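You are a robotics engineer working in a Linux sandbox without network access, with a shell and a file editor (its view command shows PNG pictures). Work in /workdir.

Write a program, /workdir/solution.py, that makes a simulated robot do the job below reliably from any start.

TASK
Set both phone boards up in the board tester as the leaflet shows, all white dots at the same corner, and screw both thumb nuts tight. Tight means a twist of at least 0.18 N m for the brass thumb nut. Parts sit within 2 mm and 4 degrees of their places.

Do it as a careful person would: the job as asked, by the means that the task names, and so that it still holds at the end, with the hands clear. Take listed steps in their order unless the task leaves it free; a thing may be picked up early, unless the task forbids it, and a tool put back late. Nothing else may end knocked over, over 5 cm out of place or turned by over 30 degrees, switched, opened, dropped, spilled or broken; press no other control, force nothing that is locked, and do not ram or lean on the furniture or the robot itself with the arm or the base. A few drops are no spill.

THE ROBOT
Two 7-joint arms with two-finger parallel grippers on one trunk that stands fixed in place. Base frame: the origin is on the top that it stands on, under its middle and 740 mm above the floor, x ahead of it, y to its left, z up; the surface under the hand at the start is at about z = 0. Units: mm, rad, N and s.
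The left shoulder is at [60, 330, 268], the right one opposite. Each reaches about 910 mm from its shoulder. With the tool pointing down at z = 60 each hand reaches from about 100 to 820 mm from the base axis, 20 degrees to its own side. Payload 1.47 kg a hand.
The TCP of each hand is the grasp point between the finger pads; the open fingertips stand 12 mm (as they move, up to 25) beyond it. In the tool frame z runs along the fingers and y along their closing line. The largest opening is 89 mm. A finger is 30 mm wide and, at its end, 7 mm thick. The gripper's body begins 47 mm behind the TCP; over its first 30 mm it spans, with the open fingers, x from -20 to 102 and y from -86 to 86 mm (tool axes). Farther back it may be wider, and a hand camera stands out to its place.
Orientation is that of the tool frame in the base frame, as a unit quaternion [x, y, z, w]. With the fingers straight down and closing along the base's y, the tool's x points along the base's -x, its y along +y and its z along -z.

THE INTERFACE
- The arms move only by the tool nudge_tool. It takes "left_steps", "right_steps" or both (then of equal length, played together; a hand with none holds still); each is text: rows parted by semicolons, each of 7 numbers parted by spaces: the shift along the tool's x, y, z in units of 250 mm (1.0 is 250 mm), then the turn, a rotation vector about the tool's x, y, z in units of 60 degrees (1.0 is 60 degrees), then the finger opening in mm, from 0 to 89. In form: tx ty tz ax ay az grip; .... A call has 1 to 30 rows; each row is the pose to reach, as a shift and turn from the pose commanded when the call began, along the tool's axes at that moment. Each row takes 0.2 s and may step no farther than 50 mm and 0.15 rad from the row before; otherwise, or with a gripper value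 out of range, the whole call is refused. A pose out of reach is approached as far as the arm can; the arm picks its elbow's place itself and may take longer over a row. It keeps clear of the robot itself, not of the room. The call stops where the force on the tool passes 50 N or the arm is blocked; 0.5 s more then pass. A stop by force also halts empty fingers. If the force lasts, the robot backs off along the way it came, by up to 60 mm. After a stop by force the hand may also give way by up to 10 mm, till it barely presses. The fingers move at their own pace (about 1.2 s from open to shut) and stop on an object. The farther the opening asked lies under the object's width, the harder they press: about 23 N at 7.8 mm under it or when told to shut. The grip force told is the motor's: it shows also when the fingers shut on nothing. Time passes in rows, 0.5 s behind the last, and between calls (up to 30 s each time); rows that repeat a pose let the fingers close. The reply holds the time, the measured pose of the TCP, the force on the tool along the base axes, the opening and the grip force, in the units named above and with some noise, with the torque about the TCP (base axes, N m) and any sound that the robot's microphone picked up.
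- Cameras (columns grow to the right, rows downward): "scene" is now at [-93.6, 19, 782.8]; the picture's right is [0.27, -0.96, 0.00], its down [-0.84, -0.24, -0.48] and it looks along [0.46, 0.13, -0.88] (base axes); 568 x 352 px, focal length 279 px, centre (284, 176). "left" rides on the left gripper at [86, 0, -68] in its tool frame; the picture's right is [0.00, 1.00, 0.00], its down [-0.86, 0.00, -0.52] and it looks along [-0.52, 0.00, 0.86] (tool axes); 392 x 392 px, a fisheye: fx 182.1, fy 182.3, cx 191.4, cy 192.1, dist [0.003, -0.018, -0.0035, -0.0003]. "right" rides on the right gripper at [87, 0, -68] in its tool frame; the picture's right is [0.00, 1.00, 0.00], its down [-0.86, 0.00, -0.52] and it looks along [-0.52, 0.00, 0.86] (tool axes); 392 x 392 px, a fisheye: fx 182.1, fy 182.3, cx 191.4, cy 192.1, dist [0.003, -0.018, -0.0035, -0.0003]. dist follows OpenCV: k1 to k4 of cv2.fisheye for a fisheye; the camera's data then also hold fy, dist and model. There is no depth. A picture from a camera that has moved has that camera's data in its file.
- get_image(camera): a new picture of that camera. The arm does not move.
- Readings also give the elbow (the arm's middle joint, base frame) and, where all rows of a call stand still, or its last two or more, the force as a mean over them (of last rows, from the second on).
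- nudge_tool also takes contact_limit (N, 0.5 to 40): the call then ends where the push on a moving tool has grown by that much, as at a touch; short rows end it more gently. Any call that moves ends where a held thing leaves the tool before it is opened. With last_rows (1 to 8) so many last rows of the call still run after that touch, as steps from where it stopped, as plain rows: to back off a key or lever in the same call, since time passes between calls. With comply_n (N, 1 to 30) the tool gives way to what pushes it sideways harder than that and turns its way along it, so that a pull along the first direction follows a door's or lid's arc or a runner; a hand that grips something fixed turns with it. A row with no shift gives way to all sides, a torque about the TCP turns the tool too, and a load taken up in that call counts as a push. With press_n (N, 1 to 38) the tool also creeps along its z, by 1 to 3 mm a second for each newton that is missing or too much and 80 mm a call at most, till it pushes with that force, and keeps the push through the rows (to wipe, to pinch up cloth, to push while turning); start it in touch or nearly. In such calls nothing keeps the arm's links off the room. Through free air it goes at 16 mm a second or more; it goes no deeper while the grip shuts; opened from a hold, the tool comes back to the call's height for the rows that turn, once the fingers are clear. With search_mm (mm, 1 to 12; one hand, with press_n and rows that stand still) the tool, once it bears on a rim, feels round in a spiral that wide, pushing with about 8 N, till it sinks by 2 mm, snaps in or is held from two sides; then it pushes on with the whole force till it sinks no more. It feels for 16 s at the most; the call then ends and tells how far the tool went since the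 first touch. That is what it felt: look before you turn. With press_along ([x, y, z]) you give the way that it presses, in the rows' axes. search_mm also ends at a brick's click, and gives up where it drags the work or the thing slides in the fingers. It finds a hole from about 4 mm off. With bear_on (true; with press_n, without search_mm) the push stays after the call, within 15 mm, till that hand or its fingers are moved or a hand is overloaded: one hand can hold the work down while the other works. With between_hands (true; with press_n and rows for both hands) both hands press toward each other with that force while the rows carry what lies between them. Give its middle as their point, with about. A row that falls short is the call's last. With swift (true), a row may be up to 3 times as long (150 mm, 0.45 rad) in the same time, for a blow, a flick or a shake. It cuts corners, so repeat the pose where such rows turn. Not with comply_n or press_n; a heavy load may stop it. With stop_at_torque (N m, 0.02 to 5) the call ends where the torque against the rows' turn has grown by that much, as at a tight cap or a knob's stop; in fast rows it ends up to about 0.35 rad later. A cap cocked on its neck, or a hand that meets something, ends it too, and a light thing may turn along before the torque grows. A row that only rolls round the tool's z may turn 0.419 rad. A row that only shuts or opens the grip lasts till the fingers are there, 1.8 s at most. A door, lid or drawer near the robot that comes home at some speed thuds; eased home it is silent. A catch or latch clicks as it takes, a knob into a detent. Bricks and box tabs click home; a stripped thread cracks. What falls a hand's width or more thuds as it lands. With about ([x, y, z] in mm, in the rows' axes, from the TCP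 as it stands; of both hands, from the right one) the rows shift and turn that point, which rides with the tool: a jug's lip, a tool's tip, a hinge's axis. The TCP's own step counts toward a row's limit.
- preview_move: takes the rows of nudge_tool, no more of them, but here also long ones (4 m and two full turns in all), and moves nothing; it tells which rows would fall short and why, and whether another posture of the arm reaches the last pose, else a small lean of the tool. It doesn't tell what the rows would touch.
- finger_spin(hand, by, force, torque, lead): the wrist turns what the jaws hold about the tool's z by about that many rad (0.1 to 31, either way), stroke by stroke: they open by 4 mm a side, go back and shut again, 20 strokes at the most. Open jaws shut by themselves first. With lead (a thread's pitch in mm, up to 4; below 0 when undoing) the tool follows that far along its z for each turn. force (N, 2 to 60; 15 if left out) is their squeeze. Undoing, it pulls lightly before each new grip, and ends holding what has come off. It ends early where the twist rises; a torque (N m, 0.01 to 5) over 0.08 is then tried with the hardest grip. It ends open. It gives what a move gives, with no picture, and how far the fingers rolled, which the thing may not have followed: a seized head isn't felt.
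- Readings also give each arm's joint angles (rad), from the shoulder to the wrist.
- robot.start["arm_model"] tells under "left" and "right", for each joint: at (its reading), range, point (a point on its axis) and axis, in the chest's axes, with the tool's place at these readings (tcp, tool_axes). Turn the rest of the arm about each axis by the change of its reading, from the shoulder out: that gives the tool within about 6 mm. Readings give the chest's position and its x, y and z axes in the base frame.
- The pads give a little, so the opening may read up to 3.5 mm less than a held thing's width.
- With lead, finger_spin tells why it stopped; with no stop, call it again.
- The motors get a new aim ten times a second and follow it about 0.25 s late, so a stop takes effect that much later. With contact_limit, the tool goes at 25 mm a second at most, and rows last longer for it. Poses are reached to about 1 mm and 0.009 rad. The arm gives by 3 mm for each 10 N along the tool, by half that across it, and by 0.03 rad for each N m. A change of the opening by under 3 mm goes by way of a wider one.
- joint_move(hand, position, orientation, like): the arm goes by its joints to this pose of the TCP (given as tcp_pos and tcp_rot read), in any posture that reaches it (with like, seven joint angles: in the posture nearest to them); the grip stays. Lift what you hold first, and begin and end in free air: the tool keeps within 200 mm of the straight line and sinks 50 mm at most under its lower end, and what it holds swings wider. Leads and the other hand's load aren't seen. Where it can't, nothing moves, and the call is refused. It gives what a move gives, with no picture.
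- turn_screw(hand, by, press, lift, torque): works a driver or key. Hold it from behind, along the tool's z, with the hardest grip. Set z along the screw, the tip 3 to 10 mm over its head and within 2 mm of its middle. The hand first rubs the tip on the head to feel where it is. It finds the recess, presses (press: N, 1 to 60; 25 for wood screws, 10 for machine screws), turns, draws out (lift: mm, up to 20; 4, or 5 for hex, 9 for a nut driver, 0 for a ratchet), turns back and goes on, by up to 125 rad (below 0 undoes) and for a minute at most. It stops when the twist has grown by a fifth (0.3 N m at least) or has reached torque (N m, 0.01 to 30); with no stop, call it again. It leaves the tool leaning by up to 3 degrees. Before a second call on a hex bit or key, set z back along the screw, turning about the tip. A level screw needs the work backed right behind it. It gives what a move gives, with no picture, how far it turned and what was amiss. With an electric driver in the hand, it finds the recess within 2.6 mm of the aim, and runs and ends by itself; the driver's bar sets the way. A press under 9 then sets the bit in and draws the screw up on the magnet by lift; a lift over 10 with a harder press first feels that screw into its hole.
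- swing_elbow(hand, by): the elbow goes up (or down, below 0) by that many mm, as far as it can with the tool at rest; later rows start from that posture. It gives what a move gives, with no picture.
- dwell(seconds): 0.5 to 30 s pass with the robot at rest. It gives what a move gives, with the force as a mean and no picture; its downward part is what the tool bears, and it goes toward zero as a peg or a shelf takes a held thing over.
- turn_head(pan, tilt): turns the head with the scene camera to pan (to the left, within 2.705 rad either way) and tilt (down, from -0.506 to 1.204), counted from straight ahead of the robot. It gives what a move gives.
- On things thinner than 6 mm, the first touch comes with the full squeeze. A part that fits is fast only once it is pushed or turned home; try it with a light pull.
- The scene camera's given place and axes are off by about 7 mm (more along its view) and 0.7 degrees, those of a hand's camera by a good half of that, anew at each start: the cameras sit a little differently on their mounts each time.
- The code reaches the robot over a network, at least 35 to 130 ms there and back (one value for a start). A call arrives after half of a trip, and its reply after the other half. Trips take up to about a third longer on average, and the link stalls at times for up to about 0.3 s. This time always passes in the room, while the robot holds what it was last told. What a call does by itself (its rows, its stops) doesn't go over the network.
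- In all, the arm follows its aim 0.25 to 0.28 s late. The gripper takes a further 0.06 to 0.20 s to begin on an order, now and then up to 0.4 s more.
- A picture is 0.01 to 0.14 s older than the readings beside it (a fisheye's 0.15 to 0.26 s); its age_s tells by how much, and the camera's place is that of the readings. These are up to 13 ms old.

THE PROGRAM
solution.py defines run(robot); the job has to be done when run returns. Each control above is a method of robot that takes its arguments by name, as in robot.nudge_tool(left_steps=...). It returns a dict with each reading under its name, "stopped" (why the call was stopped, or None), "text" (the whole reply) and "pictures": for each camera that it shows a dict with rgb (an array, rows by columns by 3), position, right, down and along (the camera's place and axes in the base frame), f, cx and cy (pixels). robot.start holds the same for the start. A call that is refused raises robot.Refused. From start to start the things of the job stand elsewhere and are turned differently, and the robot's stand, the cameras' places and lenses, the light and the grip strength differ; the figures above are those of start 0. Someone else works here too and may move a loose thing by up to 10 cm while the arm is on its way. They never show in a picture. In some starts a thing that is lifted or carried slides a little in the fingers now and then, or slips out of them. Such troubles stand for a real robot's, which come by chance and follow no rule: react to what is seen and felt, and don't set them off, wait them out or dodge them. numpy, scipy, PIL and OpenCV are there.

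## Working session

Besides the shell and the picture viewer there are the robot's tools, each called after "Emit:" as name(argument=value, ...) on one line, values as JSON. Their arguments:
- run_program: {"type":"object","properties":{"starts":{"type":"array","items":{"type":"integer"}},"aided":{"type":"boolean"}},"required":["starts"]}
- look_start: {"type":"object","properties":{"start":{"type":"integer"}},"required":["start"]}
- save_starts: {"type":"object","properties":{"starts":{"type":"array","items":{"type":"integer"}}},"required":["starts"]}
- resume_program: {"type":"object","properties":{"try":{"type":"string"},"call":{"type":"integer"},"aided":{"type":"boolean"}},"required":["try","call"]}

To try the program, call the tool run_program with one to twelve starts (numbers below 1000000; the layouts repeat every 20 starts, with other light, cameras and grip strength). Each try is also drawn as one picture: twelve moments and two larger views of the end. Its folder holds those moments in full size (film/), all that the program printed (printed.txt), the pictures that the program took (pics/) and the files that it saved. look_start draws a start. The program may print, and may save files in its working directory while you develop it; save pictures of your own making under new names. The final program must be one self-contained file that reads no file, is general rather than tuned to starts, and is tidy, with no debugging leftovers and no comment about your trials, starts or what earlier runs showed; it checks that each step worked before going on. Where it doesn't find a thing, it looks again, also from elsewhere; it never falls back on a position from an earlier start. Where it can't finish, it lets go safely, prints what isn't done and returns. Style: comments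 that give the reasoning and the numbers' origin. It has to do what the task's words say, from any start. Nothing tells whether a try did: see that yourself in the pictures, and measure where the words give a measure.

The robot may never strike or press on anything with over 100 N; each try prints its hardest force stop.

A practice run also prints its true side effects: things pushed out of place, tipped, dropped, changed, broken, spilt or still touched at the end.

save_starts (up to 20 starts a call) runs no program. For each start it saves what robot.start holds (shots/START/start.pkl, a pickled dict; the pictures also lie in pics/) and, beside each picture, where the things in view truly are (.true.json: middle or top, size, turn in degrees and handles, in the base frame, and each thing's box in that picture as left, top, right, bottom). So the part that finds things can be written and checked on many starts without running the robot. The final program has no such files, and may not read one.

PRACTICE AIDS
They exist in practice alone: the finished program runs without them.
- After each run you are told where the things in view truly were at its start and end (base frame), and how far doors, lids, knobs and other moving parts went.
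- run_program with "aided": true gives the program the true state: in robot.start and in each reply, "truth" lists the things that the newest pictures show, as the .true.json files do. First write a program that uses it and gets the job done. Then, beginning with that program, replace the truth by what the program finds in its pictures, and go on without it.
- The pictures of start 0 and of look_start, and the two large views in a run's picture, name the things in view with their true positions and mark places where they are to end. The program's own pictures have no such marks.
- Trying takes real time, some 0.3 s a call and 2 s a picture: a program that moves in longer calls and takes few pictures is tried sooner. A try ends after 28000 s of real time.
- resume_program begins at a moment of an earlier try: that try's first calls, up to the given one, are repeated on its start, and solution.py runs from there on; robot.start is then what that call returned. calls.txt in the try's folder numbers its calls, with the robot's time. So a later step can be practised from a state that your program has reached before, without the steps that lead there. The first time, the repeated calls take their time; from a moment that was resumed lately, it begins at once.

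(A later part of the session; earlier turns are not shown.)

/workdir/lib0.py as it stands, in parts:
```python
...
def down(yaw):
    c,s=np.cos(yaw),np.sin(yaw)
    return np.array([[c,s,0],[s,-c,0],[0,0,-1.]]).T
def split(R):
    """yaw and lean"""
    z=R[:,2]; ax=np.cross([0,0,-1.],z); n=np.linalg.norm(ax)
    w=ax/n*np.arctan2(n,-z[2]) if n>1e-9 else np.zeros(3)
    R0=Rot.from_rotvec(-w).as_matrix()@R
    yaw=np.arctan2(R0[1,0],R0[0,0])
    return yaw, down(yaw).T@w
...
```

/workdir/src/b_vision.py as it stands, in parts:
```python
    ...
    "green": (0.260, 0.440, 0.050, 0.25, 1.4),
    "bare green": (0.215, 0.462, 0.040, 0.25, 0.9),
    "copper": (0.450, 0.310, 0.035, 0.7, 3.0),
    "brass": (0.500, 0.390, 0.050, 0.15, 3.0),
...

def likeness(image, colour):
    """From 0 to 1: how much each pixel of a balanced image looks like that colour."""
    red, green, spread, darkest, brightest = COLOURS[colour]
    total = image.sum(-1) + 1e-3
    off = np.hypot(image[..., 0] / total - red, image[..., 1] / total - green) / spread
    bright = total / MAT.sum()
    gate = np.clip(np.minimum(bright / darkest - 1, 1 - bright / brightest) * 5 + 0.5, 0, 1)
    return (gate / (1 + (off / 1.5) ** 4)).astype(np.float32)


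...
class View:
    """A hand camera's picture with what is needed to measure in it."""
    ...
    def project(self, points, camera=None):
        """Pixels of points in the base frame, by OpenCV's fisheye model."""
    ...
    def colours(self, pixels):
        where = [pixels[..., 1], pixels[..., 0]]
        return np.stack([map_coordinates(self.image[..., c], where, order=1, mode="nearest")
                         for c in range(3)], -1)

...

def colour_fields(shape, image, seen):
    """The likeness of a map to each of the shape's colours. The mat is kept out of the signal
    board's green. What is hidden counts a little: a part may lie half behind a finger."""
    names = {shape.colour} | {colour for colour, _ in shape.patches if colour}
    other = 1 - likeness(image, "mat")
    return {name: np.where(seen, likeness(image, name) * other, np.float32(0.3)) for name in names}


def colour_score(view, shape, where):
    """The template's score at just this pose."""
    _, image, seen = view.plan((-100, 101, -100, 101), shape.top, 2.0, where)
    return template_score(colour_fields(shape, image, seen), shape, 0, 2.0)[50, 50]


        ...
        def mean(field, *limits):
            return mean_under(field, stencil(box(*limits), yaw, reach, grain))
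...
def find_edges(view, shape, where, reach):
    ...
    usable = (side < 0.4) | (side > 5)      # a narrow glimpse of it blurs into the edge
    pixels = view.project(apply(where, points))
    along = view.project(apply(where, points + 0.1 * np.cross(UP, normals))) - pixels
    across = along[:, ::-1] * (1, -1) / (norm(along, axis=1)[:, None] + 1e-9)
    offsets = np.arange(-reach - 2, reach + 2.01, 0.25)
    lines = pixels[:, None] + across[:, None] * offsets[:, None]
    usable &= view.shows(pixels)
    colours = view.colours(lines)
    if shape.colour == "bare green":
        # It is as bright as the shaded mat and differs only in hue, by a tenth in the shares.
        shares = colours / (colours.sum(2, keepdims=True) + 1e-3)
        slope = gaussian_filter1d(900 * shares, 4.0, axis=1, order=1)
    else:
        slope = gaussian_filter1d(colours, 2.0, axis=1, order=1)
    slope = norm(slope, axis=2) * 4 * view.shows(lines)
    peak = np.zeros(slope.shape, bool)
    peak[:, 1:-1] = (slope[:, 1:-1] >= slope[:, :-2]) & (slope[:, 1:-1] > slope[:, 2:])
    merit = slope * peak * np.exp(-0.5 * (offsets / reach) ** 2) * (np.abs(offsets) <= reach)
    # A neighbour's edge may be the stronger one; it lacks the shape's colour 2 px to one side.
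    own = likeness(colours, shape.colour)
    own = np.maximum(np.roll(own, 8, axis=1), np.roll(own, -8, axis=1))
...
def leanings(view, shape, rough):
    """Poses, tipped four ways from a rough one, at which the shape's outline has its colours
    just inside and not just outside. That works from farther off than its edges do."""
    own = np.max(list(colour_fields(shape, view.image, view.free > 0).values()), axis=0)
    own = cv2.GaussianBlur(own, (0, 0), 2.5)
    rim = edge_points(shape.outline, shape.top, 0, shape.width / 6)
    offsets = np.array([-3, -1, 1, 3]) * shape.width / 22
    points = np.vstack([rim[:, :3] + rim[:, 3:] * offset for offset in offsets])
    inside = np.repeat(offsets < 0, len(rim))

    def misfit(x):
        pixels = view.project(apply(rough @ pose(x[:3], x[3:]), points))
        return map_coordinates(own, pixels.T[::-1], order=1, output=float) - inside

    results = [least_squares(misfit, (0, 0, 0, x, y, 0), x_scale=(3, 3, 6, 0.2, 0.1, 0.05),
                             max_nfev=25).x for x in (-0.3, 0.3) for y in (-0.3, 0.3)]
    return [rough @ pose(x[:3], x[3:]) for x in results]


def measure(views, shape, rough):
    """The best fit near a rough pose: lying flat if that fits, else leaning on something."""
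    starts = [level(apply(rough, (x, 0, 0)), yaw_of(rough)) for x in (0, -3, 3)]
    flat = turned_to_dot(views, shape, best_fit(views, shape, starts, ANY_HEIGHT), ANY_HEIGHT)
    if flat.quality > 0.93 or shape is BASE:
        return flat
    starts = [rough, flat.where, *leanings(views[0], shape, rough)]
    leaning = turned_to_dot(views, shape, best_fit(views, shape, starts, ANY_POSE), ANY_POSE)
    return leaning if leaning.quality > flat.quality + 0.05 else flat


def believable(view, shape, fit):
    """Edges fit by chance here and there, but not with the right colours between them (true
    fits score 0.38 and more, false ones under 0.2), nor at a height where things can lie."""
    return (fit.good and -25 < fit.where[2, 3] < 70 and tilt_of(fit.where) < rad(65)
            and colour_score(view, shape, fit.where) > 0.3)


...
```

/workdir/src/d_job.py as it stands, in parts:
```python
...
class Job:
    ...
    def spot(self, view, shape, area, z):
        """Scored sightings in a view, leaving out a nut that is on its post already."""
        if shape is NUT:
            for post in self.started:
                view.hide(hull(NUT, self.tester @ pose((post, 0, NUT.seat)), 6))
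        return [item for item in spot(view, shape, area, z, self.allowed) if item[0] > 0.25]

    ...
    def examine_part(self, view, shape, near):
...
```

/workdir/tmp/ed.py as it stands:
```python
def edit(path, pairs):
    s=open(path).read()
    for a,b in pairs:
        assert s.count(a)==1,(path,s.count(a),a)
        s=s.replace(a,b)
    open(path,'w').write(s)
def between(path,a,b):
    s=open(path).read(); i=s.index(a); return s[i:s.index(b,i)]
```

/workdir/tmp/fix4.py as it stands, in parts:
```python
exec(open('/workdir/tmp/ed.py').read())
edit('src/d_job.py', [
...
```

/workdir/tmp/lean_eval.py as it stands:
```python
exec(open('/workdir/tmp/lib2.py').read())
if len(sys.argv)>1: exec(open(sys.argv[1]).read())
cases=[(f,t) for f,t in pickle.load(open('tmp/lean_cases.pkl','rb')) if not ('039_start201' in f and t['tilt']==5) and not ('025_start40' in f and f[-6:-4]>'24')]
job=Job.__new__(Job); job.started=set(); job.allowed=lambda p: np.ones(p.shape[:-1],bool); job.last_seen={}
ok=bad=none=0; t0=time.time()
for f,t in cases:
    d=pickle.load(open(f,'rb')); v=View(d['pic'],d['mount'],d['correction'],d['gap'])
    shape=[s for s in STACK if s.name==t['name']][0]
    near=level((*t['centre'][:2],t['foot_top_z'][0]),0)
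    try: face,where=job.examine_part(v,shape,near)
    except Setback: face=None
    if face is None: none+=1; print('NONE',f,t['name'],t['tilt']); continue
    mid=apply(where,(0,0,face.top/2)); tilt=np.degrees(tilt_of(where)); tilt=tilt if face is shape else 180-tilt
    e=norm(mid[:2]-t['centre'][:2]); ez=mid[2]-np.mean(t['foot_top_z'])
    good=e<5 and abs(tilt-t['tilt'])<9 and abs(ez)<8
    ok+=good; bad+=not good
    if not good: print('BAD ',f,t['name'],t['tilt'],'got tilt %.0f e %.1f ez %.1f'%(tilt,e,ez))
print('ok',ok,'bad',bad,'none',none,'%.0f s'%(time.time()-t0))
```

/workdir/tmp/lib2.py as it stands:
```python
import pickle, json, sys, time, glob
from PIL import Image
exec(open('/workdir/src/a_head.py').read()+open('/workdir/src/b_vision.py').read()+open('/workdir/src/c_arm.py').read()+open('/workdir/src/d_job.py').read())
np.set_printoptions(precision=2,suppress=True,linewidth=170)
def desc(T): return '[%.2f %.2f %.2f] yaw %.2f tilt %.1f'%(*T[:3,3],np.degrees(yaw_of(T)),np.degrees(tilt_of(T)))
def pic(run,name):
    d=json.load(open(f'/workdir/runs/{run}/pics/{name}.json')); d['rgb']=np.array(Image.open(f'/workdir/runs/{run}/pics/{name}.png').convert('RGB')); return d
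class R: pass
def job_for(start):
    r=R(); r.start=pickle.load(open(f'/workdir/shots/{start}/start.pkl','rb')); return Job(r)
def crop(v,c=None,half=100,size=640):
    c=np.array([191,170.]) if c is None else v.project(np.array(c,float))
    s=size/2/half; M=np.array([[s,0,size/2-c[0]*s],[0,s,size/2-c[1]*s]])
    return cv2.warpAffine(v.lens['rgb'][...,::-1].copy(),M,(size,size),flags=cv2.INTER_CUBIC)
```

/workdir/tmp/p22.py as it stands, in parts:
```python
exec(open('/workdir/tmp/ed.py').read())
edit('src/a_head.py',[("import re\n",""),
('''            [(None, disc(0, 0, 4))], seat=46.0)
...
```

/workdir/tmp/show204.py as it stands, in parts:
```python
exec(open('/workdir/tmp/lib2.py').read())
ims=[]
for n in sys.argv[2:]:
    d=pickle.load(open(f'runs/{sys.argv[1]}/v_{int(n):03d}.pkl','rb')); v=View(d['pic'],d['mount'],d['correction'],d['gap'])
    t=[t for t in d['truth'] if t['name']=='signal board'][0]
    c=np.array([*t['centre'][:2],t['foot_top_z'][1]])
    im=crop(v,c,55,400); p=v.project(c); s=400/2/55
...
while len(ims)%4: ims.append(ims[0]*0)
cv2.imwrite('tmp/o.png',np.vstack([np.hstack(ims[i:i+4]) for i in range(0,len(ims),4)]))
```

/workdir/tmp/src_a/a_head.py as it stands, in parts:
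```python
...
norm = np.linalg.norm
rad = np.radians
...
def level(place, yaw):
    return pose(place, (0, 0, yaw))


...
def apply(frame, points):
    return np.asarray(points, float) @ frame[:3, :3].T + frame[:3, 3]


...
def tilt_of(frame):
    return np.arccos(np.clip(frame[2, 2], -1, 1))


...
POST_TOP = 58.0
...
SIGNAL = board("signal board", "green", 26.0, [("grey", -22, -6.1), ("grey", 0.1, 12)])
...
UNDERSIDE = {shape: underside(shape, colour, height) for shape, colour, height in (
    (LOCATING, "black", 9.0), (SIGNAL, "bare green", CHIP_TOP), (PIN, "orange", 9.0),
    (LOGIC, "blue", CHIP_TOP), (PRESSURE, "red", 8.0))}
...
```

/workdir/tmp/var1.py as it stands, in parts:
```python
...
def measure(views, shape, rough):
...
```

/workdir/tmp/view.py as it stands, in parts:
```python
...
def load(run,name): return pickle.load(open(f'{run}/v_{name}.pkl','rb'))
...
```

```bash
cd /workdir && cat > tmp/dbg204.py <<'EOF'
exec(open('/workdir/tmp/lib2.py').read())
import os
if os.environ.get('VAR'): exec(open(os.environ['VAR']).read())
ims=[]; U=UNDERSIDE[SIGNAL]
for n in sys.argv[2:]:
    d=pickle.load(open(f'runs/{sys.argv[1]}/v_{int(n):03d}.pkl','rb')); v=View(d['pic'],d['mount'],d['correction'],d['gap'])
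    t=[t for t in d['truth'] if t['name']=='signal board'][0]
    c=np.array([*t['centre'][:2],t['foot_top_z'][1]])
    x,y=c[:2]; z=t['foot_top_z'][0]
    found=spot(v,U,(x-140,x+140,y-140,y+140),z+U.top,lambda p: np.ones(p.shape[:-1],bool))
    print(n,t['centre'],t['yaw'],t['tilt'],[('%.2f'%s,desc(w)) for s,w in found[:2]])
    im=crop(v,c,55,400); p=v.project(c); s=400/2/55
    share=v.image/(v.image.sum(-1,keepdims=True)+1e-3)
    M=np.array([[s,0,200-p[0]*s],[0,s,200-p[1]*s]])
    h=cv2.warpAffine(np.clip((share[...,1]-share[...,0]-0.08)/0.25,0,1).astype(np.float32),M,(400,400),flags=cv2.INTER_CUBIC)
    h=cv2.cvtColor((h.clip(0,1)*255).astype(np.uint8),cv2.COLOR_GRAY2BGR)
    if found:
        rough=min(found,key=lambda f:norm(f[1][:2,3]-c[:2]))[1]
        fit=measure([v],U,rough); print('    ',desc(fit.where),'q %.2f n %d col %.2f'%(fit.quality,fit.count,colour_score(v,U,fit.where)))
        q=(v.project(apply(fit.where,np.c_[U.outline,np.full(6,U.top)]))-p)*s+200
        for i in (im,h): cv2.polylines(i,[np.round(q).astype(np.int32)],True,(0,0,255),1)
    cv2.putText(im,n,(4,16),0,0.6,(0,255,255),1); ims+=[im,h]
while len(ims)%4: ims.append(ims[0]*0)
cv2.imwrite('tmp/o.png',np.vstack([np.hstack(ims[i:i+4]) for i in range(0,len(ims),4)]))
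EOF
python3 tmp/dbg204.py 040_start204 37 42 64 88 93 100 101 106
```

```text
37 [372.0, 251.0, 22.0] -25.0 168 [('0.16', '[386.00 249.00 16.00] yaw -7.50 tilt 0.0'), ('0.13', '[244.00 117.00 16.00] yaw -82.50 tilt 0.0')]
     [405.89 284.22 -148.76] yaw 70.45 tilt 95.7 q 0.62 n 50 col 0.00
42 [372.0, 251.0, 22.0] -25.0 168 [('0.37', '[388.00 247.00 16.00] yaw -7.50 tilt 0.0'), ('0.10', '[496.00 251.00 16.00] yaw -90.00 tilt 0.0')]
     [387.97 249.50 -32.40] yaw -14.02 tilt 64.3 q 0.90 n 36 col 0.58
64 [372.0, 251.0, 22.0] -25.0 168 [('0.46', '[380.00 249.00 16.00] yaw -7.50 tilt 0.0'), ('0.14', '[242.00 233.00 16.00] yaw 97.50 tilt 0.0')]
     [387.07 248.82 -11.43] yaw -16.47 tilt 58.5 q 0.75 n 30 col 0.60
88 [393.0, 267.0, 2.0] -8.0 180 [('0.26', '[401.00 265.00 0.00] yaw -172.50 tilt 0.0')]
     [392.99 272.60 -55.53] yaw 178.62 tilt 54.8 q 0.68 n 49 col 0.45
93 [394.0, 266.0, 2.0] -8.0 180 [('0.92', '[394.00 266.00 0.00] yaw -7.50 tilt 0.0'), ('0.10', '[516.00 256.00 0.00] yaw -90.00 tilt 0.0')]
     [392.79 265.69 5.93] yaw -8.80 tilt 0.0 q 0.85 n 69 col 0.82
100 [394.0, 266.0, 2.0] -8.0 180 [('0.62', '[394.00 266.00 0.00] yaw -7.50 tilt 0.0'), ('0.12', '[516.00 262.00 0.00] yaw -90.00 tilt 0.0')]
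     [396.23 264.96 10.46] yaw -8.93 tilt 0.0 q 0.73 n 59 col 0.52
101 [394.0, 266.0, 2.0] -8.0 180 [('0.58', '[394.00 266.00 0.00] yaw -7.50 tilt 0.0'), ('0.14', '[518.00 328.00 0.00] yaw -90.00 tilt 0.0')]
     [393.36 265.15 18.16] yaw -6.57 tilt 24.6 q 0.77 n 62 col 0.47
106 [397.0, 265.0, 2.0] -9.0 180 [('0.12', '[323.00 371.00 0.00] yaw -90.00 tilt 0.0'), ('0.10', '[261.00 387.00 0.00] yaw 180.00 tilt 0.0')]
     [324.25 371.36 -0.11] yaw -75.78 tilt 0.0 q 0.41 n 7 col 0.06
```

View /workdir/tmp/o.png

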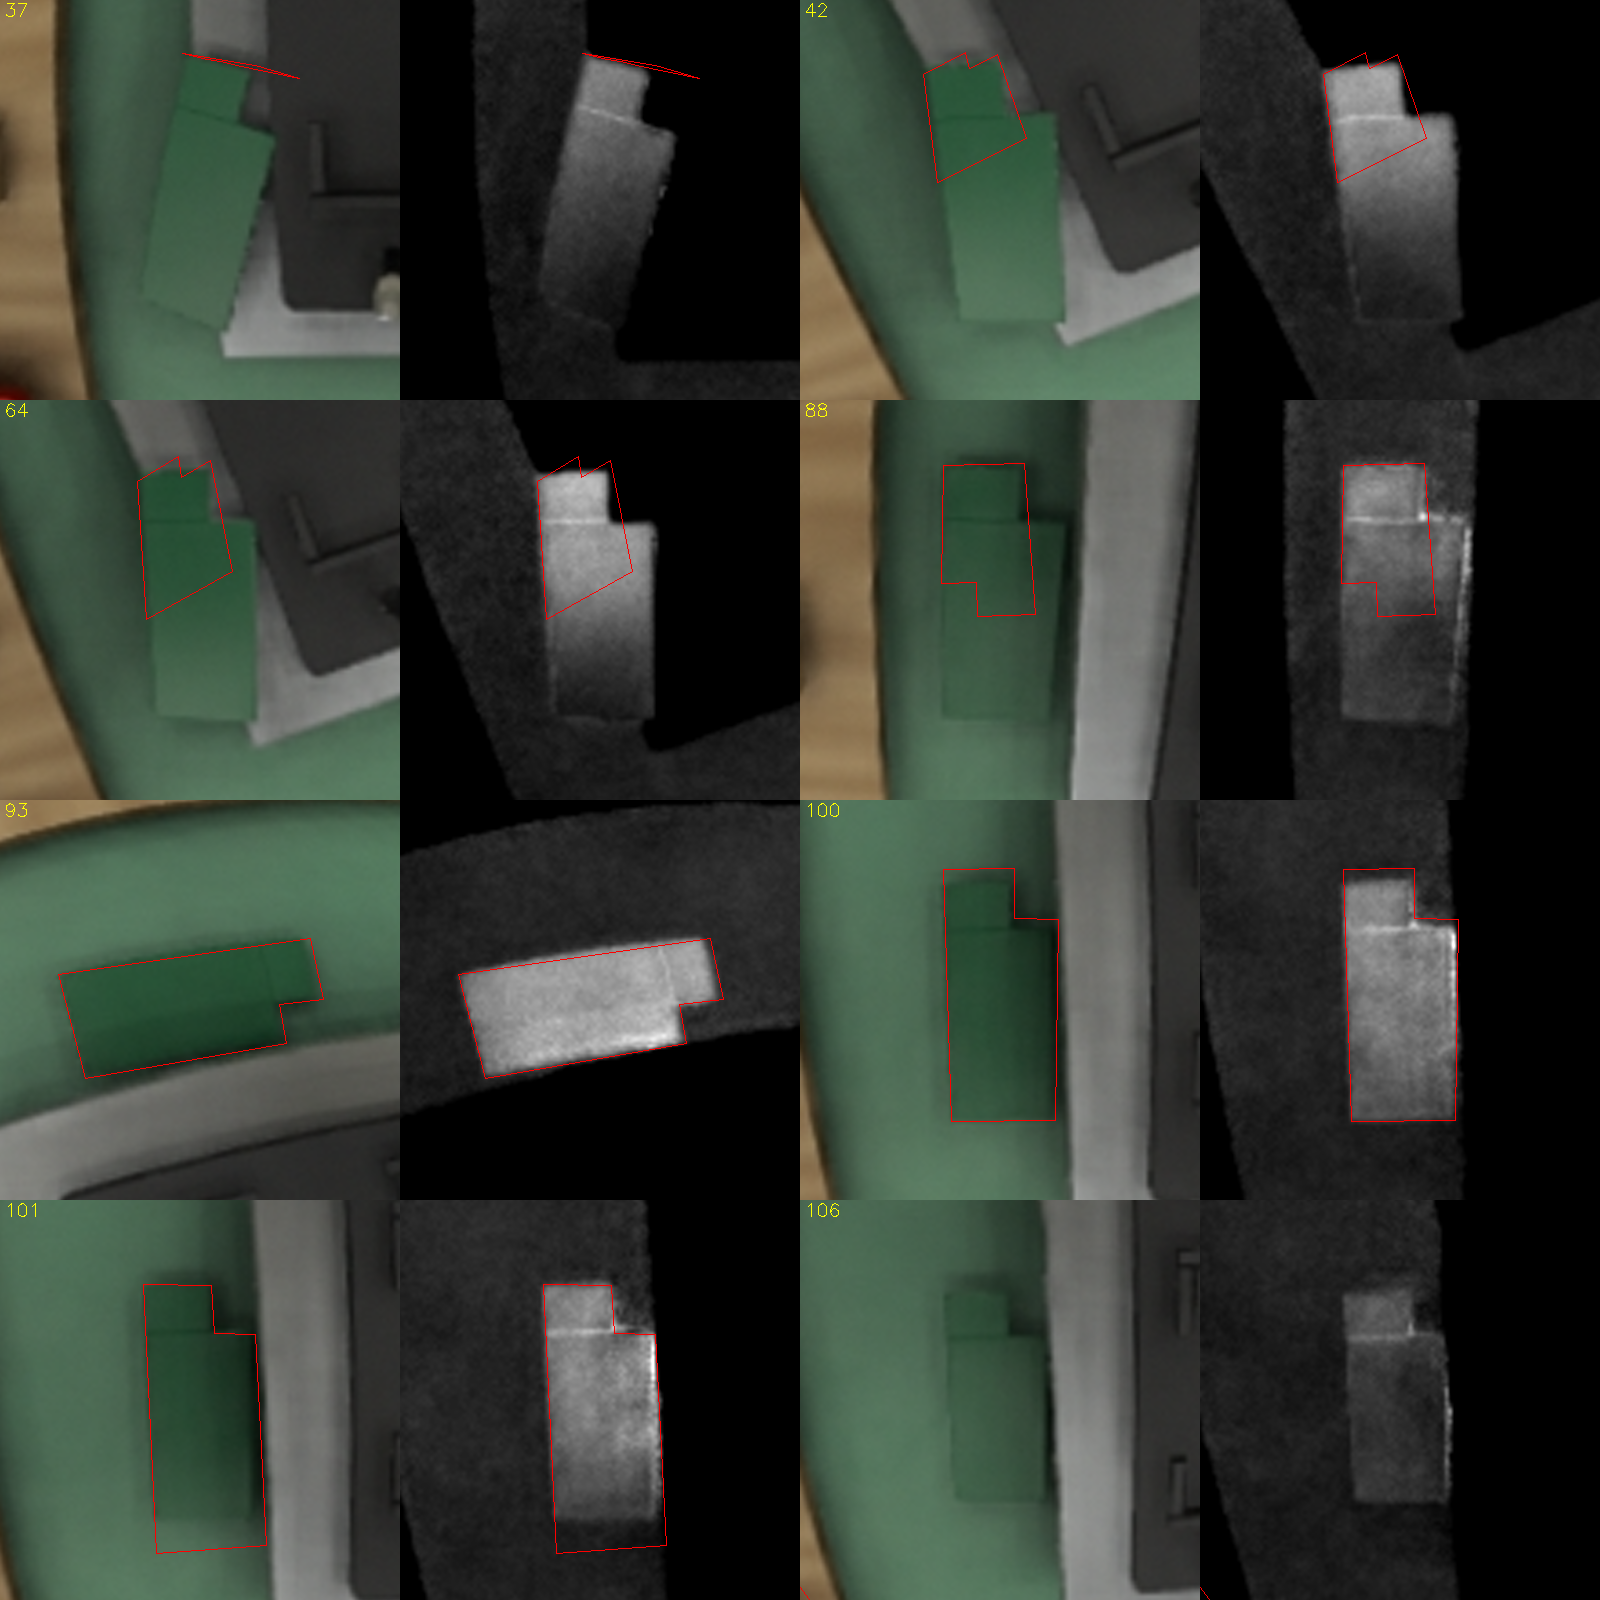

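```bash
cd /workdir && cat > tmp/mat_hue.py <<'EOF'
exec(open('/workdir/tmp/lib2.py').read())
import random, collections
files=sorted(glob.glob('runs/0[23]*/v_*.pkl')); random.seed(1); random.shuffle(files)
res=[]
for f in files[:150]:
    d=pickle.load(open(f,'rb'))
    if 'mount' not in d: continue
    v=View(d['pic'],d['mount'],d['correction'],d['gap'])
    im=cv2.GaussianBlur(v.image,(0,0),1.0)
    m=(likeness(im,'mat')>0.5)&(v.free>0); m=cv2.erode(m.astype(np.uint8),np.ones((5,5)))>0
    if m.sum()<3000: continue
    h=((v.image[...,1]-v.image[...,0])/(v.image.sum(-1)+1e-3))[m]
    hs=((im[...,1]-im[...,0])/(im.sum(-1)+1e-3))[m]
    res.append((*np.percentile(h,[1,50,90,99]),*np.percentile(hs,[90,99])))
res=np.array(res); np.set_printoptions(precision=3); print(len(res)); print(np.percentile(res,[5,50,95,100],axis=0))
c=collections.Counter()
for f in sorted(glob.glob('runs/*/v_*.pkl')):
    try: d=pickle.load(open(f,'rb'))
    except Exception: continue
    if not isinstance(d,dict) or not d.get('truth'): continue
    for t in d['truth']:
        if t['name']=='signal board' and t.get('tilt',0)>150: c[f.split('/')[1]]+=1
print(c)
EOF
python3 tmp/mat_hue.py
```

```text
149
[[0.088 0.111 0.118 0.123 0.118 0.122]
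 [0.1   0.115 0.122 0.127 0.121 0.125]
 [0.106 0.119 0.127 0.132 0.126 0.13 ]
 [0.11  0.122 0.129 0.137 0.129 0.135]]
Counter({'040_start204': 113, '017_start15': 27, '018_start3': 7})
```

```bash
cd /workdir && cp -r src tmp/src_b && cat > tmp/p1.py <<'EOF'
exec(open('/workdir/tmp/ed.py').read())
edit('src/a_head.py',[
('''    "bare green": (0.215, 0.462, 0.040, 0.25, 0.9),
''',''),
('''def likeness(image, colour):
    """From 0 to 1: how much each pixel of a balanced image looks like that colour."""
''','''def greenness(image):
    """The signal board's bare underside is as bright as the shaded mat, but greener: green's
    share less red's is 0.115 +- 0.01 on the mat, and 0.27 on the board, or 0.15 in glare."""
    return np.maximum((image[..., 1] - image[..., 0]) / (image.sum(-1) + 1e-3) - 0.12, 0)


def likeness(image, colour):
    """From 0 to 1: how much each pixel of a balanced image looks like that colour."""
    if colour == "bare green":
        return np.clip(greenness(image) / 0.025 - 0.2, 0, 1).astype(np.float32)
'''),
])
edit('src/b_vision.py' if 'def colour_fields' in open('src/b_vision.py').read() else 'src/a_head.py',[
('''    other = 1 - likeness(image, "mat")
''','''    other = 1 - likeness(image, "mat") * (shape is not UNDERSIDE[SIGNAL])
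'''),
('''    if shape.colour == "bare green":
        # It is as bright as the shaded mat and differs only in hue, by a tenth in the shares.
        shares = colours / (colours.sum(2, keepdims=True) + 1e-3)
        slope = gaussian_filter1d(900 * shares, 4.0, axis=1, order=1)
''','''    if shape is UNDERSIDE[SIGNAL]:
        slope = gaussian_filter1d(1000 * greenness(colours)[..., None], 4.0, axis=1, order=1)
'''),
])
EOF
grep -n "def likeness\|def colour_fields" src/*.py; python3 - <<'EOF'
s=open('/workdir/tmp/p1.py').read()
import os
which='src/a_head.py' if 'def likeness' in open('/workdir/src/a_head.py').read() else 'src/b_vision.py'
s=s.replace("edit('src/a_head.py',[","edit('%s',["%which,1)
os.chdir('/workdir'); exec(s)
EOF
cat > tmp/uall.py <<'EOF'
exec(open('/workdir/tmp/lib2.py').read())
if len(sys.argv)>2: exec(open(sys.argv[2]).read())
job=Job.__new__(Job); job.started=set(); job.allowed=lambda p: np.ones(p.shape[:-1],bool); job.last_seen={}
ok=bad=none=0; t0=time.time()
files=sorted(glob.glob('runs/040_start204/v_*.pkl')+glob.glob('runs/017_start15/v_*.pkl')+glob.glob('runs/018_start3/v_*.pkl'))
for f in files[int(sys.argv[1])::2]:
    d=pickle.load(open(f,'rb'))
    if 'mount' not in d or d['gap']<80 or np.allclose(d['correction'],np.eye(4)): continue
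    ts=[t for t in d['truth'] if t['name']=='signal board' and t['tilt']>90]
    if not ts: continue
    t=ts[0]; cam=np.array(d['pic']['position'])
    if norm(cam[:2]-t['centre'][:2])>75 or cam[2]>215: continue
    v=View(d['pic'],d['mount'],d['correction'],d['gap'])
    shape=SIGNAL
    near=level((*t['centre'][:2],t['foot_top_z'][0]),0)
    try: face,where=job.examine_part(v,shape,near)
    except Setback: face=None
    if face is None: none+=1; print(f[5:8],f[-7:-4],'NONE',t['centre'],t['yaw'],t['tilt'],t['foot_top_z']); continue
    mid=apply(where,(0,0,face.top/2)); tilt=np.degrees(tilt_of(where)); tilt=tilt if face is shape else 180-tilt
    e=norm(mid[:2]-t['centre'][:2]); ez=mid[2]-np.mean(t['foot_top_z'])
    good=e<5 and abs(tilt-t['tilt'])<13 and abs(ez)<5
    ok+=good; bad+=not good
    print(f[5:8],f[-7:-4],'ok  ' if good else 'BAD ',t['centre'],t['yaw'],t['tilt'],t['foot_top_z'],'got tilt %.0f e %.1f ez %.1f'%(tilt,e,ez))
print('sum ok',ok,'bad',bad,'none',none,'%.0f s'%(time.time()-t0))
EOF
cat > tmp/uall.sh <<'EOF'
#!/bin/sh
cd /workdir; python3 tmp/uall.py 0 $1 > tmp/o0.txt & python3 tmp/uall.py 1 $1 > tmp/o1.txt; wait; cat tmp/o0.txt tmp/o1.txt | sort
EOF
chmod +x tmp/uall.sh; tmp/uall.sh
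```

```text
src/b_vision.py:22:def likeness(image, colour):
src/b_vision.py:142:def colour_fields(shape, image, seen):
017 012 ok   [365.0, 205.0, 2.0] -97.0 180 [0.0, 3.0] got tilt 177 e 1.3 ez -0.6
017 018 ok   [365.0, 205.0, 2.0] -97.0 180 [0.0, 3.0] got tilt 180 e 1.0 ez -0.2
017 025 ok   [365.0, 205.0, 2.0] -97.0 180 [0.0, 3.0] got tilt 180 e 0.9 ez -0.1
017 027 ok   [365.0, 205.0, 2.0] -97.0 180 [0.0, 3.0] got tilt 180 e 0.9 ez -0.1
017 031 ok   [365.0, 205.0, 2.0] -97.0 180 [0.0, 3.0] got tilt 180 e 1.2 ez -0.1
017 038 ok   [365.0, 205.0, 2.0] -97.0 180 [0.0, 3.0] got tilt 180 e 0.8 ez -0.2
018 015 ok   [358.0, -229.0, 2.0] 60.0 180 [0.0, 3.0] got tilt 180 e 1.6 ez -0.2
018 016 ok   [358.0, -229.0, 2.0] 60.0 180 [0.0, 3.0] got tilt 180 e 1.2 ez -0.2
040 037 BAD  [372.0, 251.0, 22.0] -25.0 168 [16.0, 28.0] got tilt 127 e 15.0 ez -22.7
040 042 NONE [372.0, 251.0, 22.0] -25.0 168 [16.0, 28.0]
040 052 ok   [372.0, 251.0, 22.0] -25.0 168 [16.0, 28.0] got tilt 180 e 0.7 ez -1.0
040 054 NONE [372.0, 251.0, 22.0] -25.0 168 [16.0, 28.0]
040 055 BAD  [372.0, 251.0, 22.0] -25.0 168 [16.0, 28.0] got tilt 154 e 7.7 ez 2.1
040 056 ok   [372.0, 251.0, 22.0] -25.0 168 [16.0, 28.0] got tilt 169 e 1.3 ez -2.1
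040 058 ok   [372.0, 251.0, 22.0] -25.0 168 [16.0, 28.0] got tilt 180 e 1.7 ez -3.7
040 059 NONE [372.0, 251.0, 22.0] -25.0 168 [16.0, 28.0]
040 060 BAD  [372.0, 251.0, 22.0] -25.0 168 [16.0, 28.0] got tilt 180 e 1.8 ez -7.8
040 062 ok   [372.0, 251.0, 22.0] -25.0 168 [16.0, 28.0] got tilt 180 e 1.8 ez -3.7
040 064 ok   [372.0, 251.0, 22.0] -25.0 168 [16.0, 28.0] got tilt 166 e 4.0 ez -1.4
040 066 ok   [372.0, 251.0, 22.0] -25.0 168 [16.0, 28.0] got tilt 163 e 1.2 ez -0.4
040 067 BAD  [372.0, 251.0, 22.0] -25.0 168 [16.0, 28.0] got tilt 150 e 29.4 ez 22.9
040 069 ok   [372.0, 251.0, 22.0] -25.0 168 [16.0, 28.0] got tilt 180 e 1.4 ez -3.7
040 070 ok   [372.0, 251.0, 22.0] -25.0 168 [16.0, 28.0] got tilt 170 e 1.4 ez -3.5
040 072 ok   [372.0, 251.0, 22.0] -25.0 168 [16.0, 28.0] got tilt 180 e 1.6 ez -3.6
040 073 ok   [372.0, 251.0, 22.0] -25.0 168 [16.0, 28.0] got tilt 180 e 0.6 ez -3.6
040 074 ok   [372.0, 251.0, 22.0] -25.0 168 [16.0, 28.0] got tilt 176 e 1.8 ez -0.3
040 075 ok   [372.0, 251.0, 22.0] -25.0 168 [16.0, 28.0] got tilt 180 e 0.3 ez -3.6
040 077 ok   [374.0, 250.0, 22.0] -25.0 168 [16.0, 28.0] got tilt 180 e 1.4 ez -3.6
040 079 ok   [374.0, 250.0, 22.0] -25.0 168 [16.0, 28.0] got tilt 163 e 0.7 ez -0.1
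040 080 ok   [374.0, 250.0, 22.0] -25.0 168 [16.0, 28.0] got tilt 180 e 1.4 ez -3.7
040 081 NONE [374.0, 250.0, 22.0] -25.0 168 [16.0, 28.0]
040 082 NONE [374.0, 250.0, 22.0] -25.0 168 [16.0, 28.0]
040 083 ok   [374.0, 250.0, 22.0] -25.0 168 [16.0, 28.0] got tilt 163 e 0.5 ez 0.0
040 084 ok   [374.0, 250.0, 22.0] -25.0 168 [16.0, 28.0] got tilt 180 e 0.5 ez -0.6
040 085 ok   [374.0, 250.0, 22.0] -25.0 168 [16.0, 28.0] got tilt 180 e 0.6 ez -3.6
040 087 ok   [393.0, 267.0, 2.0] -8.0 180 [0.0, 3.0] got tilt 167 e 1.1 ez 2.7
040 088 BAD  [393.0, 267.0, 2.0] -8.0 180 [0.0, 3.0] got tilt 180 e 1.8 ez 8.9
040 089 ok   [393.0, 267.0, 2.0] -8.0 180 [0.0, 3.0] got tilt 180 e 0.6 ez 2.0
040 090 ok   [393.0, 267.0, 2.0] -8.0 180 [0.0, 3.0] got tilt 180 e 0.2 ez 3.5
040 092 BAD  [394.0, 266.0, 2.0] -8.0 180 [0.0, 3.0] got tilt 180 e 0.2 ez 8.9
040 093 ok   [394.0, 266.0, 2.0] -8.0 180 [0.0, 3.0] got tilt 180 e 1.0 ez 2.2
040 094 ok   [394.0, 266.0, 2.0] -8.0 180 [0.0, 3.0] got tilt 169 e 1.8 ez 4.9
040 096 BAD  [394.0, 266.0, 2.0] -8.0 180 [0.0, 3.0] got tilt 157 e 0.8 ez 9.2
040 097 NONE [394.0, 266.0, 2.0] -8.0 180 [0.0, 3.0]
040 098 ok   [394.0, 266.0, 2.0] -8.0 180 [0.0, 3.0] got tilt 180 e 1.3 ez 2.5
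040 099 ok   [394.0, 266.0, 2.0] -8.0 180 [0.0, 3.0] got tilt 180 e 1.1 ez -0.2
040 100 BAD  [394.0, 266.0, 2.0] -8.0 180 [0.0, 3.0] got tilt 170 e 0.5 ez 8.1
040 101 BAD  [394.0, 266.0, 2.0] -8.0 180 [0.0, 3.0] got tilt 180 e 1.4 ez 8.9
040 102 NONE [394.0, 266.0, 2.0] -8.0 180 [0.0, 3.0]
040 103 ok   [394.0, 266.0, 2.0] -8.0 180 [0.0, 3.0] got tilt 180 e 1.0 ez 2.1
040 104 ok   [394.0, 266.0, 2.0] -8.0 180 [0.0, 3.0] got tilt 180 e 0.7 ez 3.9
040 105 BAD  [397.0, 265.0, 2.0] -9.0 180 [0.0, 3.0] got tilt 171 e 0.3 ez 7.8
040 106 NONE [397.0, 265.0, 2.0] -9.0 180 [0.0, 3.0]
040 107 BAD  [397.0, 265.0, 2.0] -9.0 180 [0.0, 3.0] got tilt 154 e 1.4 ez 4.0
040 108 NONE [397.0, 265.0, 2.0] -9.0 180 [0.0, 3.0]
040 109 ok   [397.0, 265.0, 2.0] -9.0 180 [0.0, 3.0] got tilt 180 e 0.3 ez -0.1
040 110 ok   [397.0, 265.0, 2.0] -9.0 180 [0.0, 3.0] got tilt 180 e 0.2 ez 3.3
040 111 NONE [397.0, 265.0, 2.0] -9.0 180 [0.0, 3.0]
040 112 BAD  [397.0, 265.0, 2.0] -9.0 180 [0.0, 3.0] got tilt 165 e 0.2 ez 4.5
040 113 ok   [397.0, 265.0, 2.0] -9.0 180 [0.0, 3.0] got tilt 180 e 0.8 ez -0.1
040 114 ok   [397.0, 265.0, 2.0] -9.0 180 [0.0, 3.0] got tilt 180 e 0.7 ez -0.2
040 115 NONE [397.0, 260.0, 2.0] -7.0 180 [0.0, 3.0]
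040 116 ok   [397.0, 260.0, 2.0] -7.0 180 [0.0, 3.0] got tilt 180 e 0.6 ez -0.1
040 117 NONE [397.0, 260.0, 2.0] -7.0 180 [0.0, 3.0]
040 118 BAD  [397.0, 260.0, 2.0] -7.0 180 [0.0, 3.0] got tilt 137 e 3.8 ez 5.1
040 124 BAD  [397.0, 260.0, 2.0] -7.0 180 [0.0, 3.0] got tilt 129 e 1.3 ez -0.0
040 125 NONE [397.0, 260.0, 2.0] -7.0 180 [0.0, 3.0]
040 130 NONE [397.0, 260.0, 2.0] -7.0 180 [0.0, 3.0]
040 132 NONE [397.0, 260.0, 2.0] -7.0 180 [0.0, 3.0]
040 133 NONE [397.0, 260.0, 2.0] -7.0 180 [0.0, 3.0]
040 134 NONE [397.0, 260.0, 2.0] -7.0 180 [0.0, 3.0]
040 140 NONE [397.0, 260.0, 2.0] -7.0 180 [0.0, 3.0]
040 141 BAD  [397.0, 260.0, 2.0] -7.0 180 [0.0, 3.0] got tilt 180 e 4.1 ez -14.0
040 142 BAD  [397.0, 260.0, 2.0] -7.0 180 [0.0, 3.0] got tilt 154 e 1.9 ez -0.6
040 147 BAD  [397.0, 260.0, 2.0] -7.0 180 [0.0, 3.0] got tilt 180 e 1.5 ez -19.9
040 148 BAD  [397.0, 260.0, 2.0] -7.0 180 [0.0, 3.0] got tilt 128 e 9.5 ez 27.0
sum ok 18 bad 8 none 8 51 s
sum ok 22 bad 10 none 10 80 s
```

```bash
cd /workdir && python3 - <<'EOF'
exec(open('/workdir/tmp/ed.py').read())
edit('src/b_vision.py',[
('''    results = [least_squares(misfit, (0, 0, 0, x, y, 0), x_scale=(3, 3, 6, 0.2, 0.1, 0.05),
                             max_nfev=25).x for x in (-0.3, 0.3) for y in (-0.3, 0.3)]
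''','''    limits = np.array([20, 20, 30, 0.8, 0.6, 0.5])      # a part that leans more slides down
    results = [least_squares(misfit, (0, 0, 0, x, y, 0), bounds=(-limits, limits), max_nfev=25,
                             x_scale=(3, 3, 6, 0.2, 0.1, 0.05)).x
               for x in (-0.3, 0.3) for y in (-0.3, 0.3)]
'''),
])
EOF
tmp/uall.sh | grep -v " ok  "; python3 tmp/lean_eval.py
```

```text
040 037 BAD  [372.0, 251.0, 22.0] -25.0 168 [16.0, 28.0] got tilt 133 e 16.2 ez -35.6
040 042 BAD  [372.0, 251.0, 22.0] -25.0 168 [16.0, 28.0] got tilt 124 e 11.9 ez -18.9
040 054 BAD  [372.0, 251.0, 22.0] -25.0 168 [16.0, 28.0] got tilt 122 e 15.3 ez -19.1
040 055 BAD  [372.0, 251.0, 22.0] -25.0 168 [16.0, 28.0] got tilt 163 e 1.4 ez -8.7
040 056 BAD  [372.0, 251.0, 22.0] -25.0 168 [16.0, 28.0] got tilt 171 e 1.1 ez 7.2
040 059 NONE [372.0, 251.0, 22.0] -25.0 168 [16.0, 28.0]
040 060 BAD  [372.0, 251.0, 22.0] -25.0 168 [16.0, 28.0] got tilt 180 e 1.8 ez -7.8
040 067 BAD  [372.0, 251.0, 22.0] -25.0 168 [16.0, 28.0] got tilt 122 e 15.2 ez -19.1
040 070 BAD  [372.0, 251.0, 22.0] -25.0 168 [16.0, 28.0] got tilt 163 e 8.6 ez 1.3
040 081 NONE [374.0, 250.0, 22.0] -25.0 168 [16.0, 28.0]
040 082 NONE [374.0, 250.0, 22.0] -25.0 168 [16.0, 28.0]
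040 088 BAD  [393.0, 267.0, 2.0] -8.0 180 [0.0, 3.0] got tilt 180 e 1.8 ez 8.9
040 092 BAD  [394.0, 266.0, 2.0] -8.0 180 [0.0, 3.0] got tilt 180 e 0.2 ez 8.9
040 096 BAD  [394.0, 266.0, 2.0] -8.0 180 [0.0, 3.0] got tilt 157 e 0.8 ez 9.2
040 097 NONE [394.0, 266.0, 2.0] -8.0 180 [0.0, 3.0]
040 100 BAD  [394.0, 266.0, 2.0] -8.0 180 [0.0, 3.0] got tilt 170 e 0.5 ez 8.1
040 101 BAD  [394.0, 266.0, 2.0] -8.0 180 [0.0, 3.0] got tilt 180 e 1.4 ez 8.9
040 102 NONE [394.0, 266.0, 2.0] -8.0 180 [0.0, 3.0]
040 105 BAD  [397.0, 265.0, 2.0] -9.0 180 [0.0, 3.0] got tilt 171 e 0.3 ez 7.8
040 106 NONE [397.0, 265.0, 2.0] -9.0 180 [0.0, 3.0]
040 107 BAD  [397.0, 265.0, 2.0] -9.0 180 [0.0, 3.0] got tilt 156 e 1.3 ez 3.6
040 108 NONE [397.0, 265.0, 2.0] -9.0 180 [0.0, 3.0]
040 110 BAD  [397.0, 265.0, 2.0] -9.0 180 [0.0, 3.0] got tilt 152 e 2.4 ez 2.4
040 111 NONE [397.0, 265.0, 2.0] -9.0 180 [0.0, 3.0]
040 112 BAD  [397.0, 265.0, 2.0] -9.0 180 [0.0, 3.0] got tilt 167 e 0.2 ez 4.1
040 115 NONE [397.0, 260.0, 2.0] -7.0 180 [0.0, 3.0]
040 117 BAD  [397.0, 260.0, 2.0] -7.0 180 [0.0, 3.0] got tilt 145 e 7.7 ez -13.2
040 118 BAD  [397.0, 260.0, 2.0] -7.0 180 [0.0, 3.0] got tilt 137 e 3.8 ez 5.1
040 124 BAD  [397.0, 260.0, 2.0] -7.0 180 [0.0, 3.0] got tilt 129 e 1.3 ez -0.0
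040 125 BAD  [397.0, 260.0, 2.0] -7.0 180 [0.0, 3.0] got tilt 143 e 3.3 ez 4.9
040 130 NONE [397.0, 260.0, 2.0] -7.0 180 [0.0, 3.0]
040 132 BAD  [397.0, 260.0, 2.0] -7.0 180 [0.0, 3.0] got tilt 139 e 8.6 ez -13.3
040 133 BAD  [397.0, 260.0, 2.0] -7.0 180 [0.0, 3.0] got tilt 116 e 18.7 ez -18.9
040 134 NONE [397.0, 260.0, 2.0] -7.0 180 [0.0, 3.0]
040 140 NONE [397.0, 260.0, 2.0] -7.0 180 [0.0, 3.0]
040 141 BAD  [397.0, 260.0, 2.0] -7.0 180 [0.0, 3.0] got tilt 180 e 4.1 ez -14.0
040 142 BAD  [397.0, 260.0, 2.0] -7.0 180 [0.0, 3.0] got tilt 146 e 2.8 ez -0.8
040 147 BAD  [397.0, 260.0, 2.0] -7.0 180 [0.0, 3.0] got tilt 180 e 1.5 ez -19.9
040 148 BAD  [397.0, 260.0, 2.0] -7.0 180 [0.0, 3.0] got tilt 139 e 7.5 ez -13.3
sum ok 18 bad 11 none 5 56 s
sum ok 19 bad 16 none 7 77 s
BAD  runs/039_start203/v_019.pkl signal board 20 got tilt 0 e 0.5 ez -8.8
BAD  runs/039_start203/v_031.pkl pin plate 142 got tilt 155 e 6.6 ez -19.4
BAD  runs/040_start203/v_016.pkl signal board 21 got tilt 1 e 0.5 ez -6.4
BAD  runs/040_start204/v_037.pkl signal board 168 got tilt 133 e 16.2 ez -35.6
BAD  runs/040_start204/v_042.pkl signal board 168 got tilt 124 e 11.9 ez -18.9
BAD  runs/040_start204/v_052.pkl signal board 168 got tilt 180 e 0.7 ez -1.0
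BAD  runs/040_start204/v_054.pkl signal board 168 got tilt 122 e 15.3 ez -19.1
BAD  runs/040_start204/v_055.pkl signal board 168 got tilt 163 e 1.4 ez -8.7
ok 82 bad 8 none 0 61 s
```

```bash
cd /workdir && python3 - <<'EOF'
exec(open('/workdir/tmp/ed.py').read())
edit('src/b_vision.py',[
('''    limits = np.array([20, 20, 30, 0.8, 0.6, 0.5])      # a part that leans more slides down
    results = [least_squares(misfit, (0, 0, 0, x, y, 0), bounds=(-limits, limits), max_nfev=25,
                             x_scale=(3, 3, 6, 0.2, 0.1, 0.05)).x
               for x in (-0.3, 0.3) for y in (-0.3, 0.3)]
''','''    results = [least_squares(misfit, (0, 0, 0, x, y, 0), x_scale=(3, 3, 6, 0.2, 0.1, 0.05),
                             max_nfev=25).x for x in (-0.3, 0.3) for y in (-0.3, 0.3)]
'''),
('''def measure(views, shape, rough):
''','''def can_lie(shape, where):
    """Whether a part could rest so, allowing for a single view's error of about 10 mm. One
    that leans by more than half a right angle slides down."""
    lowest = apply(where, shape.edges[:, :3])[:, 2].min() - shape.top
    return -12 < lowest < POST_TOP + 10 and tilt_of(where) < rad(48)


def measure(views, shape, rough):
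'''),
('''    starts = [rough, flat.where, *leanings(views[0], shape, rough)]
''','''    starts = [rough, flat.where]
    starts += [start for start in leanings(views[0], shape, rough) if can_lie(shape, start)]
'''),
('''    fits score 0.38 and more, false ones under 0.2), nor at a height where things can lie."""
    return (fit.good and -25 < fit.where[2, 3] < 70 and tilt_of(fit.where) < rad(65)
            and colour_score(view, shape, fit.where) > 0.3)
''','''    fits score 0.38 and more, false ones under 0.2)."""
    return fit.good and can_lie(shape, fit.where) and colour_score(view, shape, fit.where) > 0.3
'''),
])
EOF
tmp/uall.sh | grep -v " ok  "; python3 tmp/lean_eval.py
```

```text
040 037 NONE [372.0, 251.0, 22.0] -25.0 168 [16.0, 28.0]
040 042 NONE [372.0, 251.0, 22.0] -25.0 168 [16.0, 28.0]
040 054 NONE [372.0, 251.0, 22.0] -25.0 168 [16.0, 28.0]
040 055 BAD  [372.0, 251.0, 22.0] -25.0 168 [16.0, 28.0] got tilt 154 e 7.7 ez 2.1
040 059 NONE [372.0, 251.0, 22.0] -25.0 168 [16.0, 28.0]
040 060 BAD  [372.0, 251.0, 22.0] -25.0 168 [16.0, 28.0] got tilt 180 e 1.8 ez -7.8
040 067 BAD  [372.0, 251.0, 22.0] -25.0 168 [16.0, 28.0] got tilt 150 e 29.4 ez 22.9
040 070 BAD  [372.0, 251.0, 22.0] -25.0 168 [16.0, 28.0] got tilt 161 e 8.0 ez 3.4
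040 081 NONE [374.0, 250.0, 22.0] -25.0 168 [16.0, 28.0]
040 082 NONE [374.0, 250.0, 22.0] -25.0 168 [16.0, 28.0]
040 088 BAD  [393.0, 267.0, 2.0] -8.0 180 [0.0, 3.0] got tilt 180 e 1.8 ez 8.9
040 092 BAD  [394.0, 266.0, 2.0] -8.0 180 [0.0, 3.0] got tilt 180 e 0.2 ez 8.9
040 096 BAD  [394.0, 266.0, 2.0] -8.0 180 [0.0, 3.0] got tilt 157 e 0.8 ez 9.2
040 097 NONE [394.0, 266.0, 2.0] -8.0 180 [0.0, 3.0]
040 100 BAD  [394.0, 266.0, 2.0] -8.0 180 [0.0, 3.0] got tilt 170 e 0.5 ez 8.1
040 101 BAD  [394.0, 266.0, 2.0] -8.0 180 [0.0, 3.0] got tilt 180 e 1.4 ez 8.9
040 102 NONE [394.0, 266.0, 2.0] -8.0 180 [0.0, 3.0]
040 105 BAD  [397.0, 265.0, 2.0] -9.0 180 [0.0, 3.0] got tilt 171 e 0.3 ez 7.8
040 106 NONE [397.0, 265.0, 2.0] -9.0 180 [0.0, 3.0]
040 107 BAD  [397.0, 265.0, 2.0] -9.0 180 [0.0, 3.0] got tilt 156 e 1.3 ez 3.6
040 108 NONE [397.0, 265.0, 2.0] -9.0 180 [0.0, 3.0]
040 111 NONE [397.0, 265.0, 2.0] -9.0 180 [0.0, 3.0]
040 112 BAD  [397.0, 265.0, 2.0] -9.0 180 [0.0, 3.0] got tilt 165 e 0.2 ez 4.5
040 115 NONE [397.0, 260.0, 2.0] -7.0 180 [0.0, 3.0]
040 117 BAD  [397.0, 260.0, 2.0] -7.0 180 [0.0, 3.0] got tilt 177 e 12.9 ez 34.6
040 118 BAD  [397.0, 260.0, 2.0] -7.0 180 [0.0, 3.0] got tilt 137 e 3.8 ez 5.1
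040 125 BAD  [397.0, 260.0, 2.0] -7.0 180 [0.0, 3.0] got tilt 178 e 12.1 ez 34.7
040 130 NONE [397.0, 260.0, 2.0] -7.0 180 [0.0, 3.0]
040 132 NONE [397.0, 260.0, 2.0] -7.0 180 [0.0, 3.0]
040 133 NONE [397.0, 260.0, 2.0] -7.0 180 [0.0, 3.0]
040 134 NONE [397.0, 260.0, 2.0] -7.0 180 [0.0, 3.0]
040 140 NONE [397.0, 260.0, 2.0] -7.0 180 [0.0, 3.0]
040 141 BAD  [397.0, 260.0, 2.0] -7.0 180 [0.0, 3.0] got tilt 164 e 1.9 ez 0.9
040 142 BAD  [397.0, 260.0, 2.0] -7.0 180 [0.0, 3.0] got tilt 143 e 3.5 ez -0.0
040 147 BAD  [397.0, 260.0, 2.0] -7.0 180 [0.0, 3.0] got tilt 155 e 1.7 ez -1.3
040 148 NONE [397.0, 260.0, 2.0] -7.0 180 [0.0, 3.0]
sum ok 18 bad 9 none 7 56 s
sum ok 22 bad 9 none 11 75 s
BAD  runs/039_start203/v_019.pkl signal board 20 got tilt 0 e 0.5 ez -8.8
NONE runs/039_start203/v_031.pkl pin plate 142
BAD  runs/040_start203/v_016.pkl signal board 21 got tilt 1 e 0.5 ez -6.4
NONE runs/040_start204/v_037.pkl signal board 168
NONE runs/040_start204/v_042.pkl signal board 168
BAD  runs/040_start204/v_052.pkl signal board 168 got tilt 180 e 0.7 ez -1.0
NONE runs/040_start204/v_054.pkl signal board 168
BAD  runs/040_start204/v_055.pkl signal board 168 got tilt 154 e 7.7 ez 2.1
ok 82 bad 4 none 4 63 s
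```

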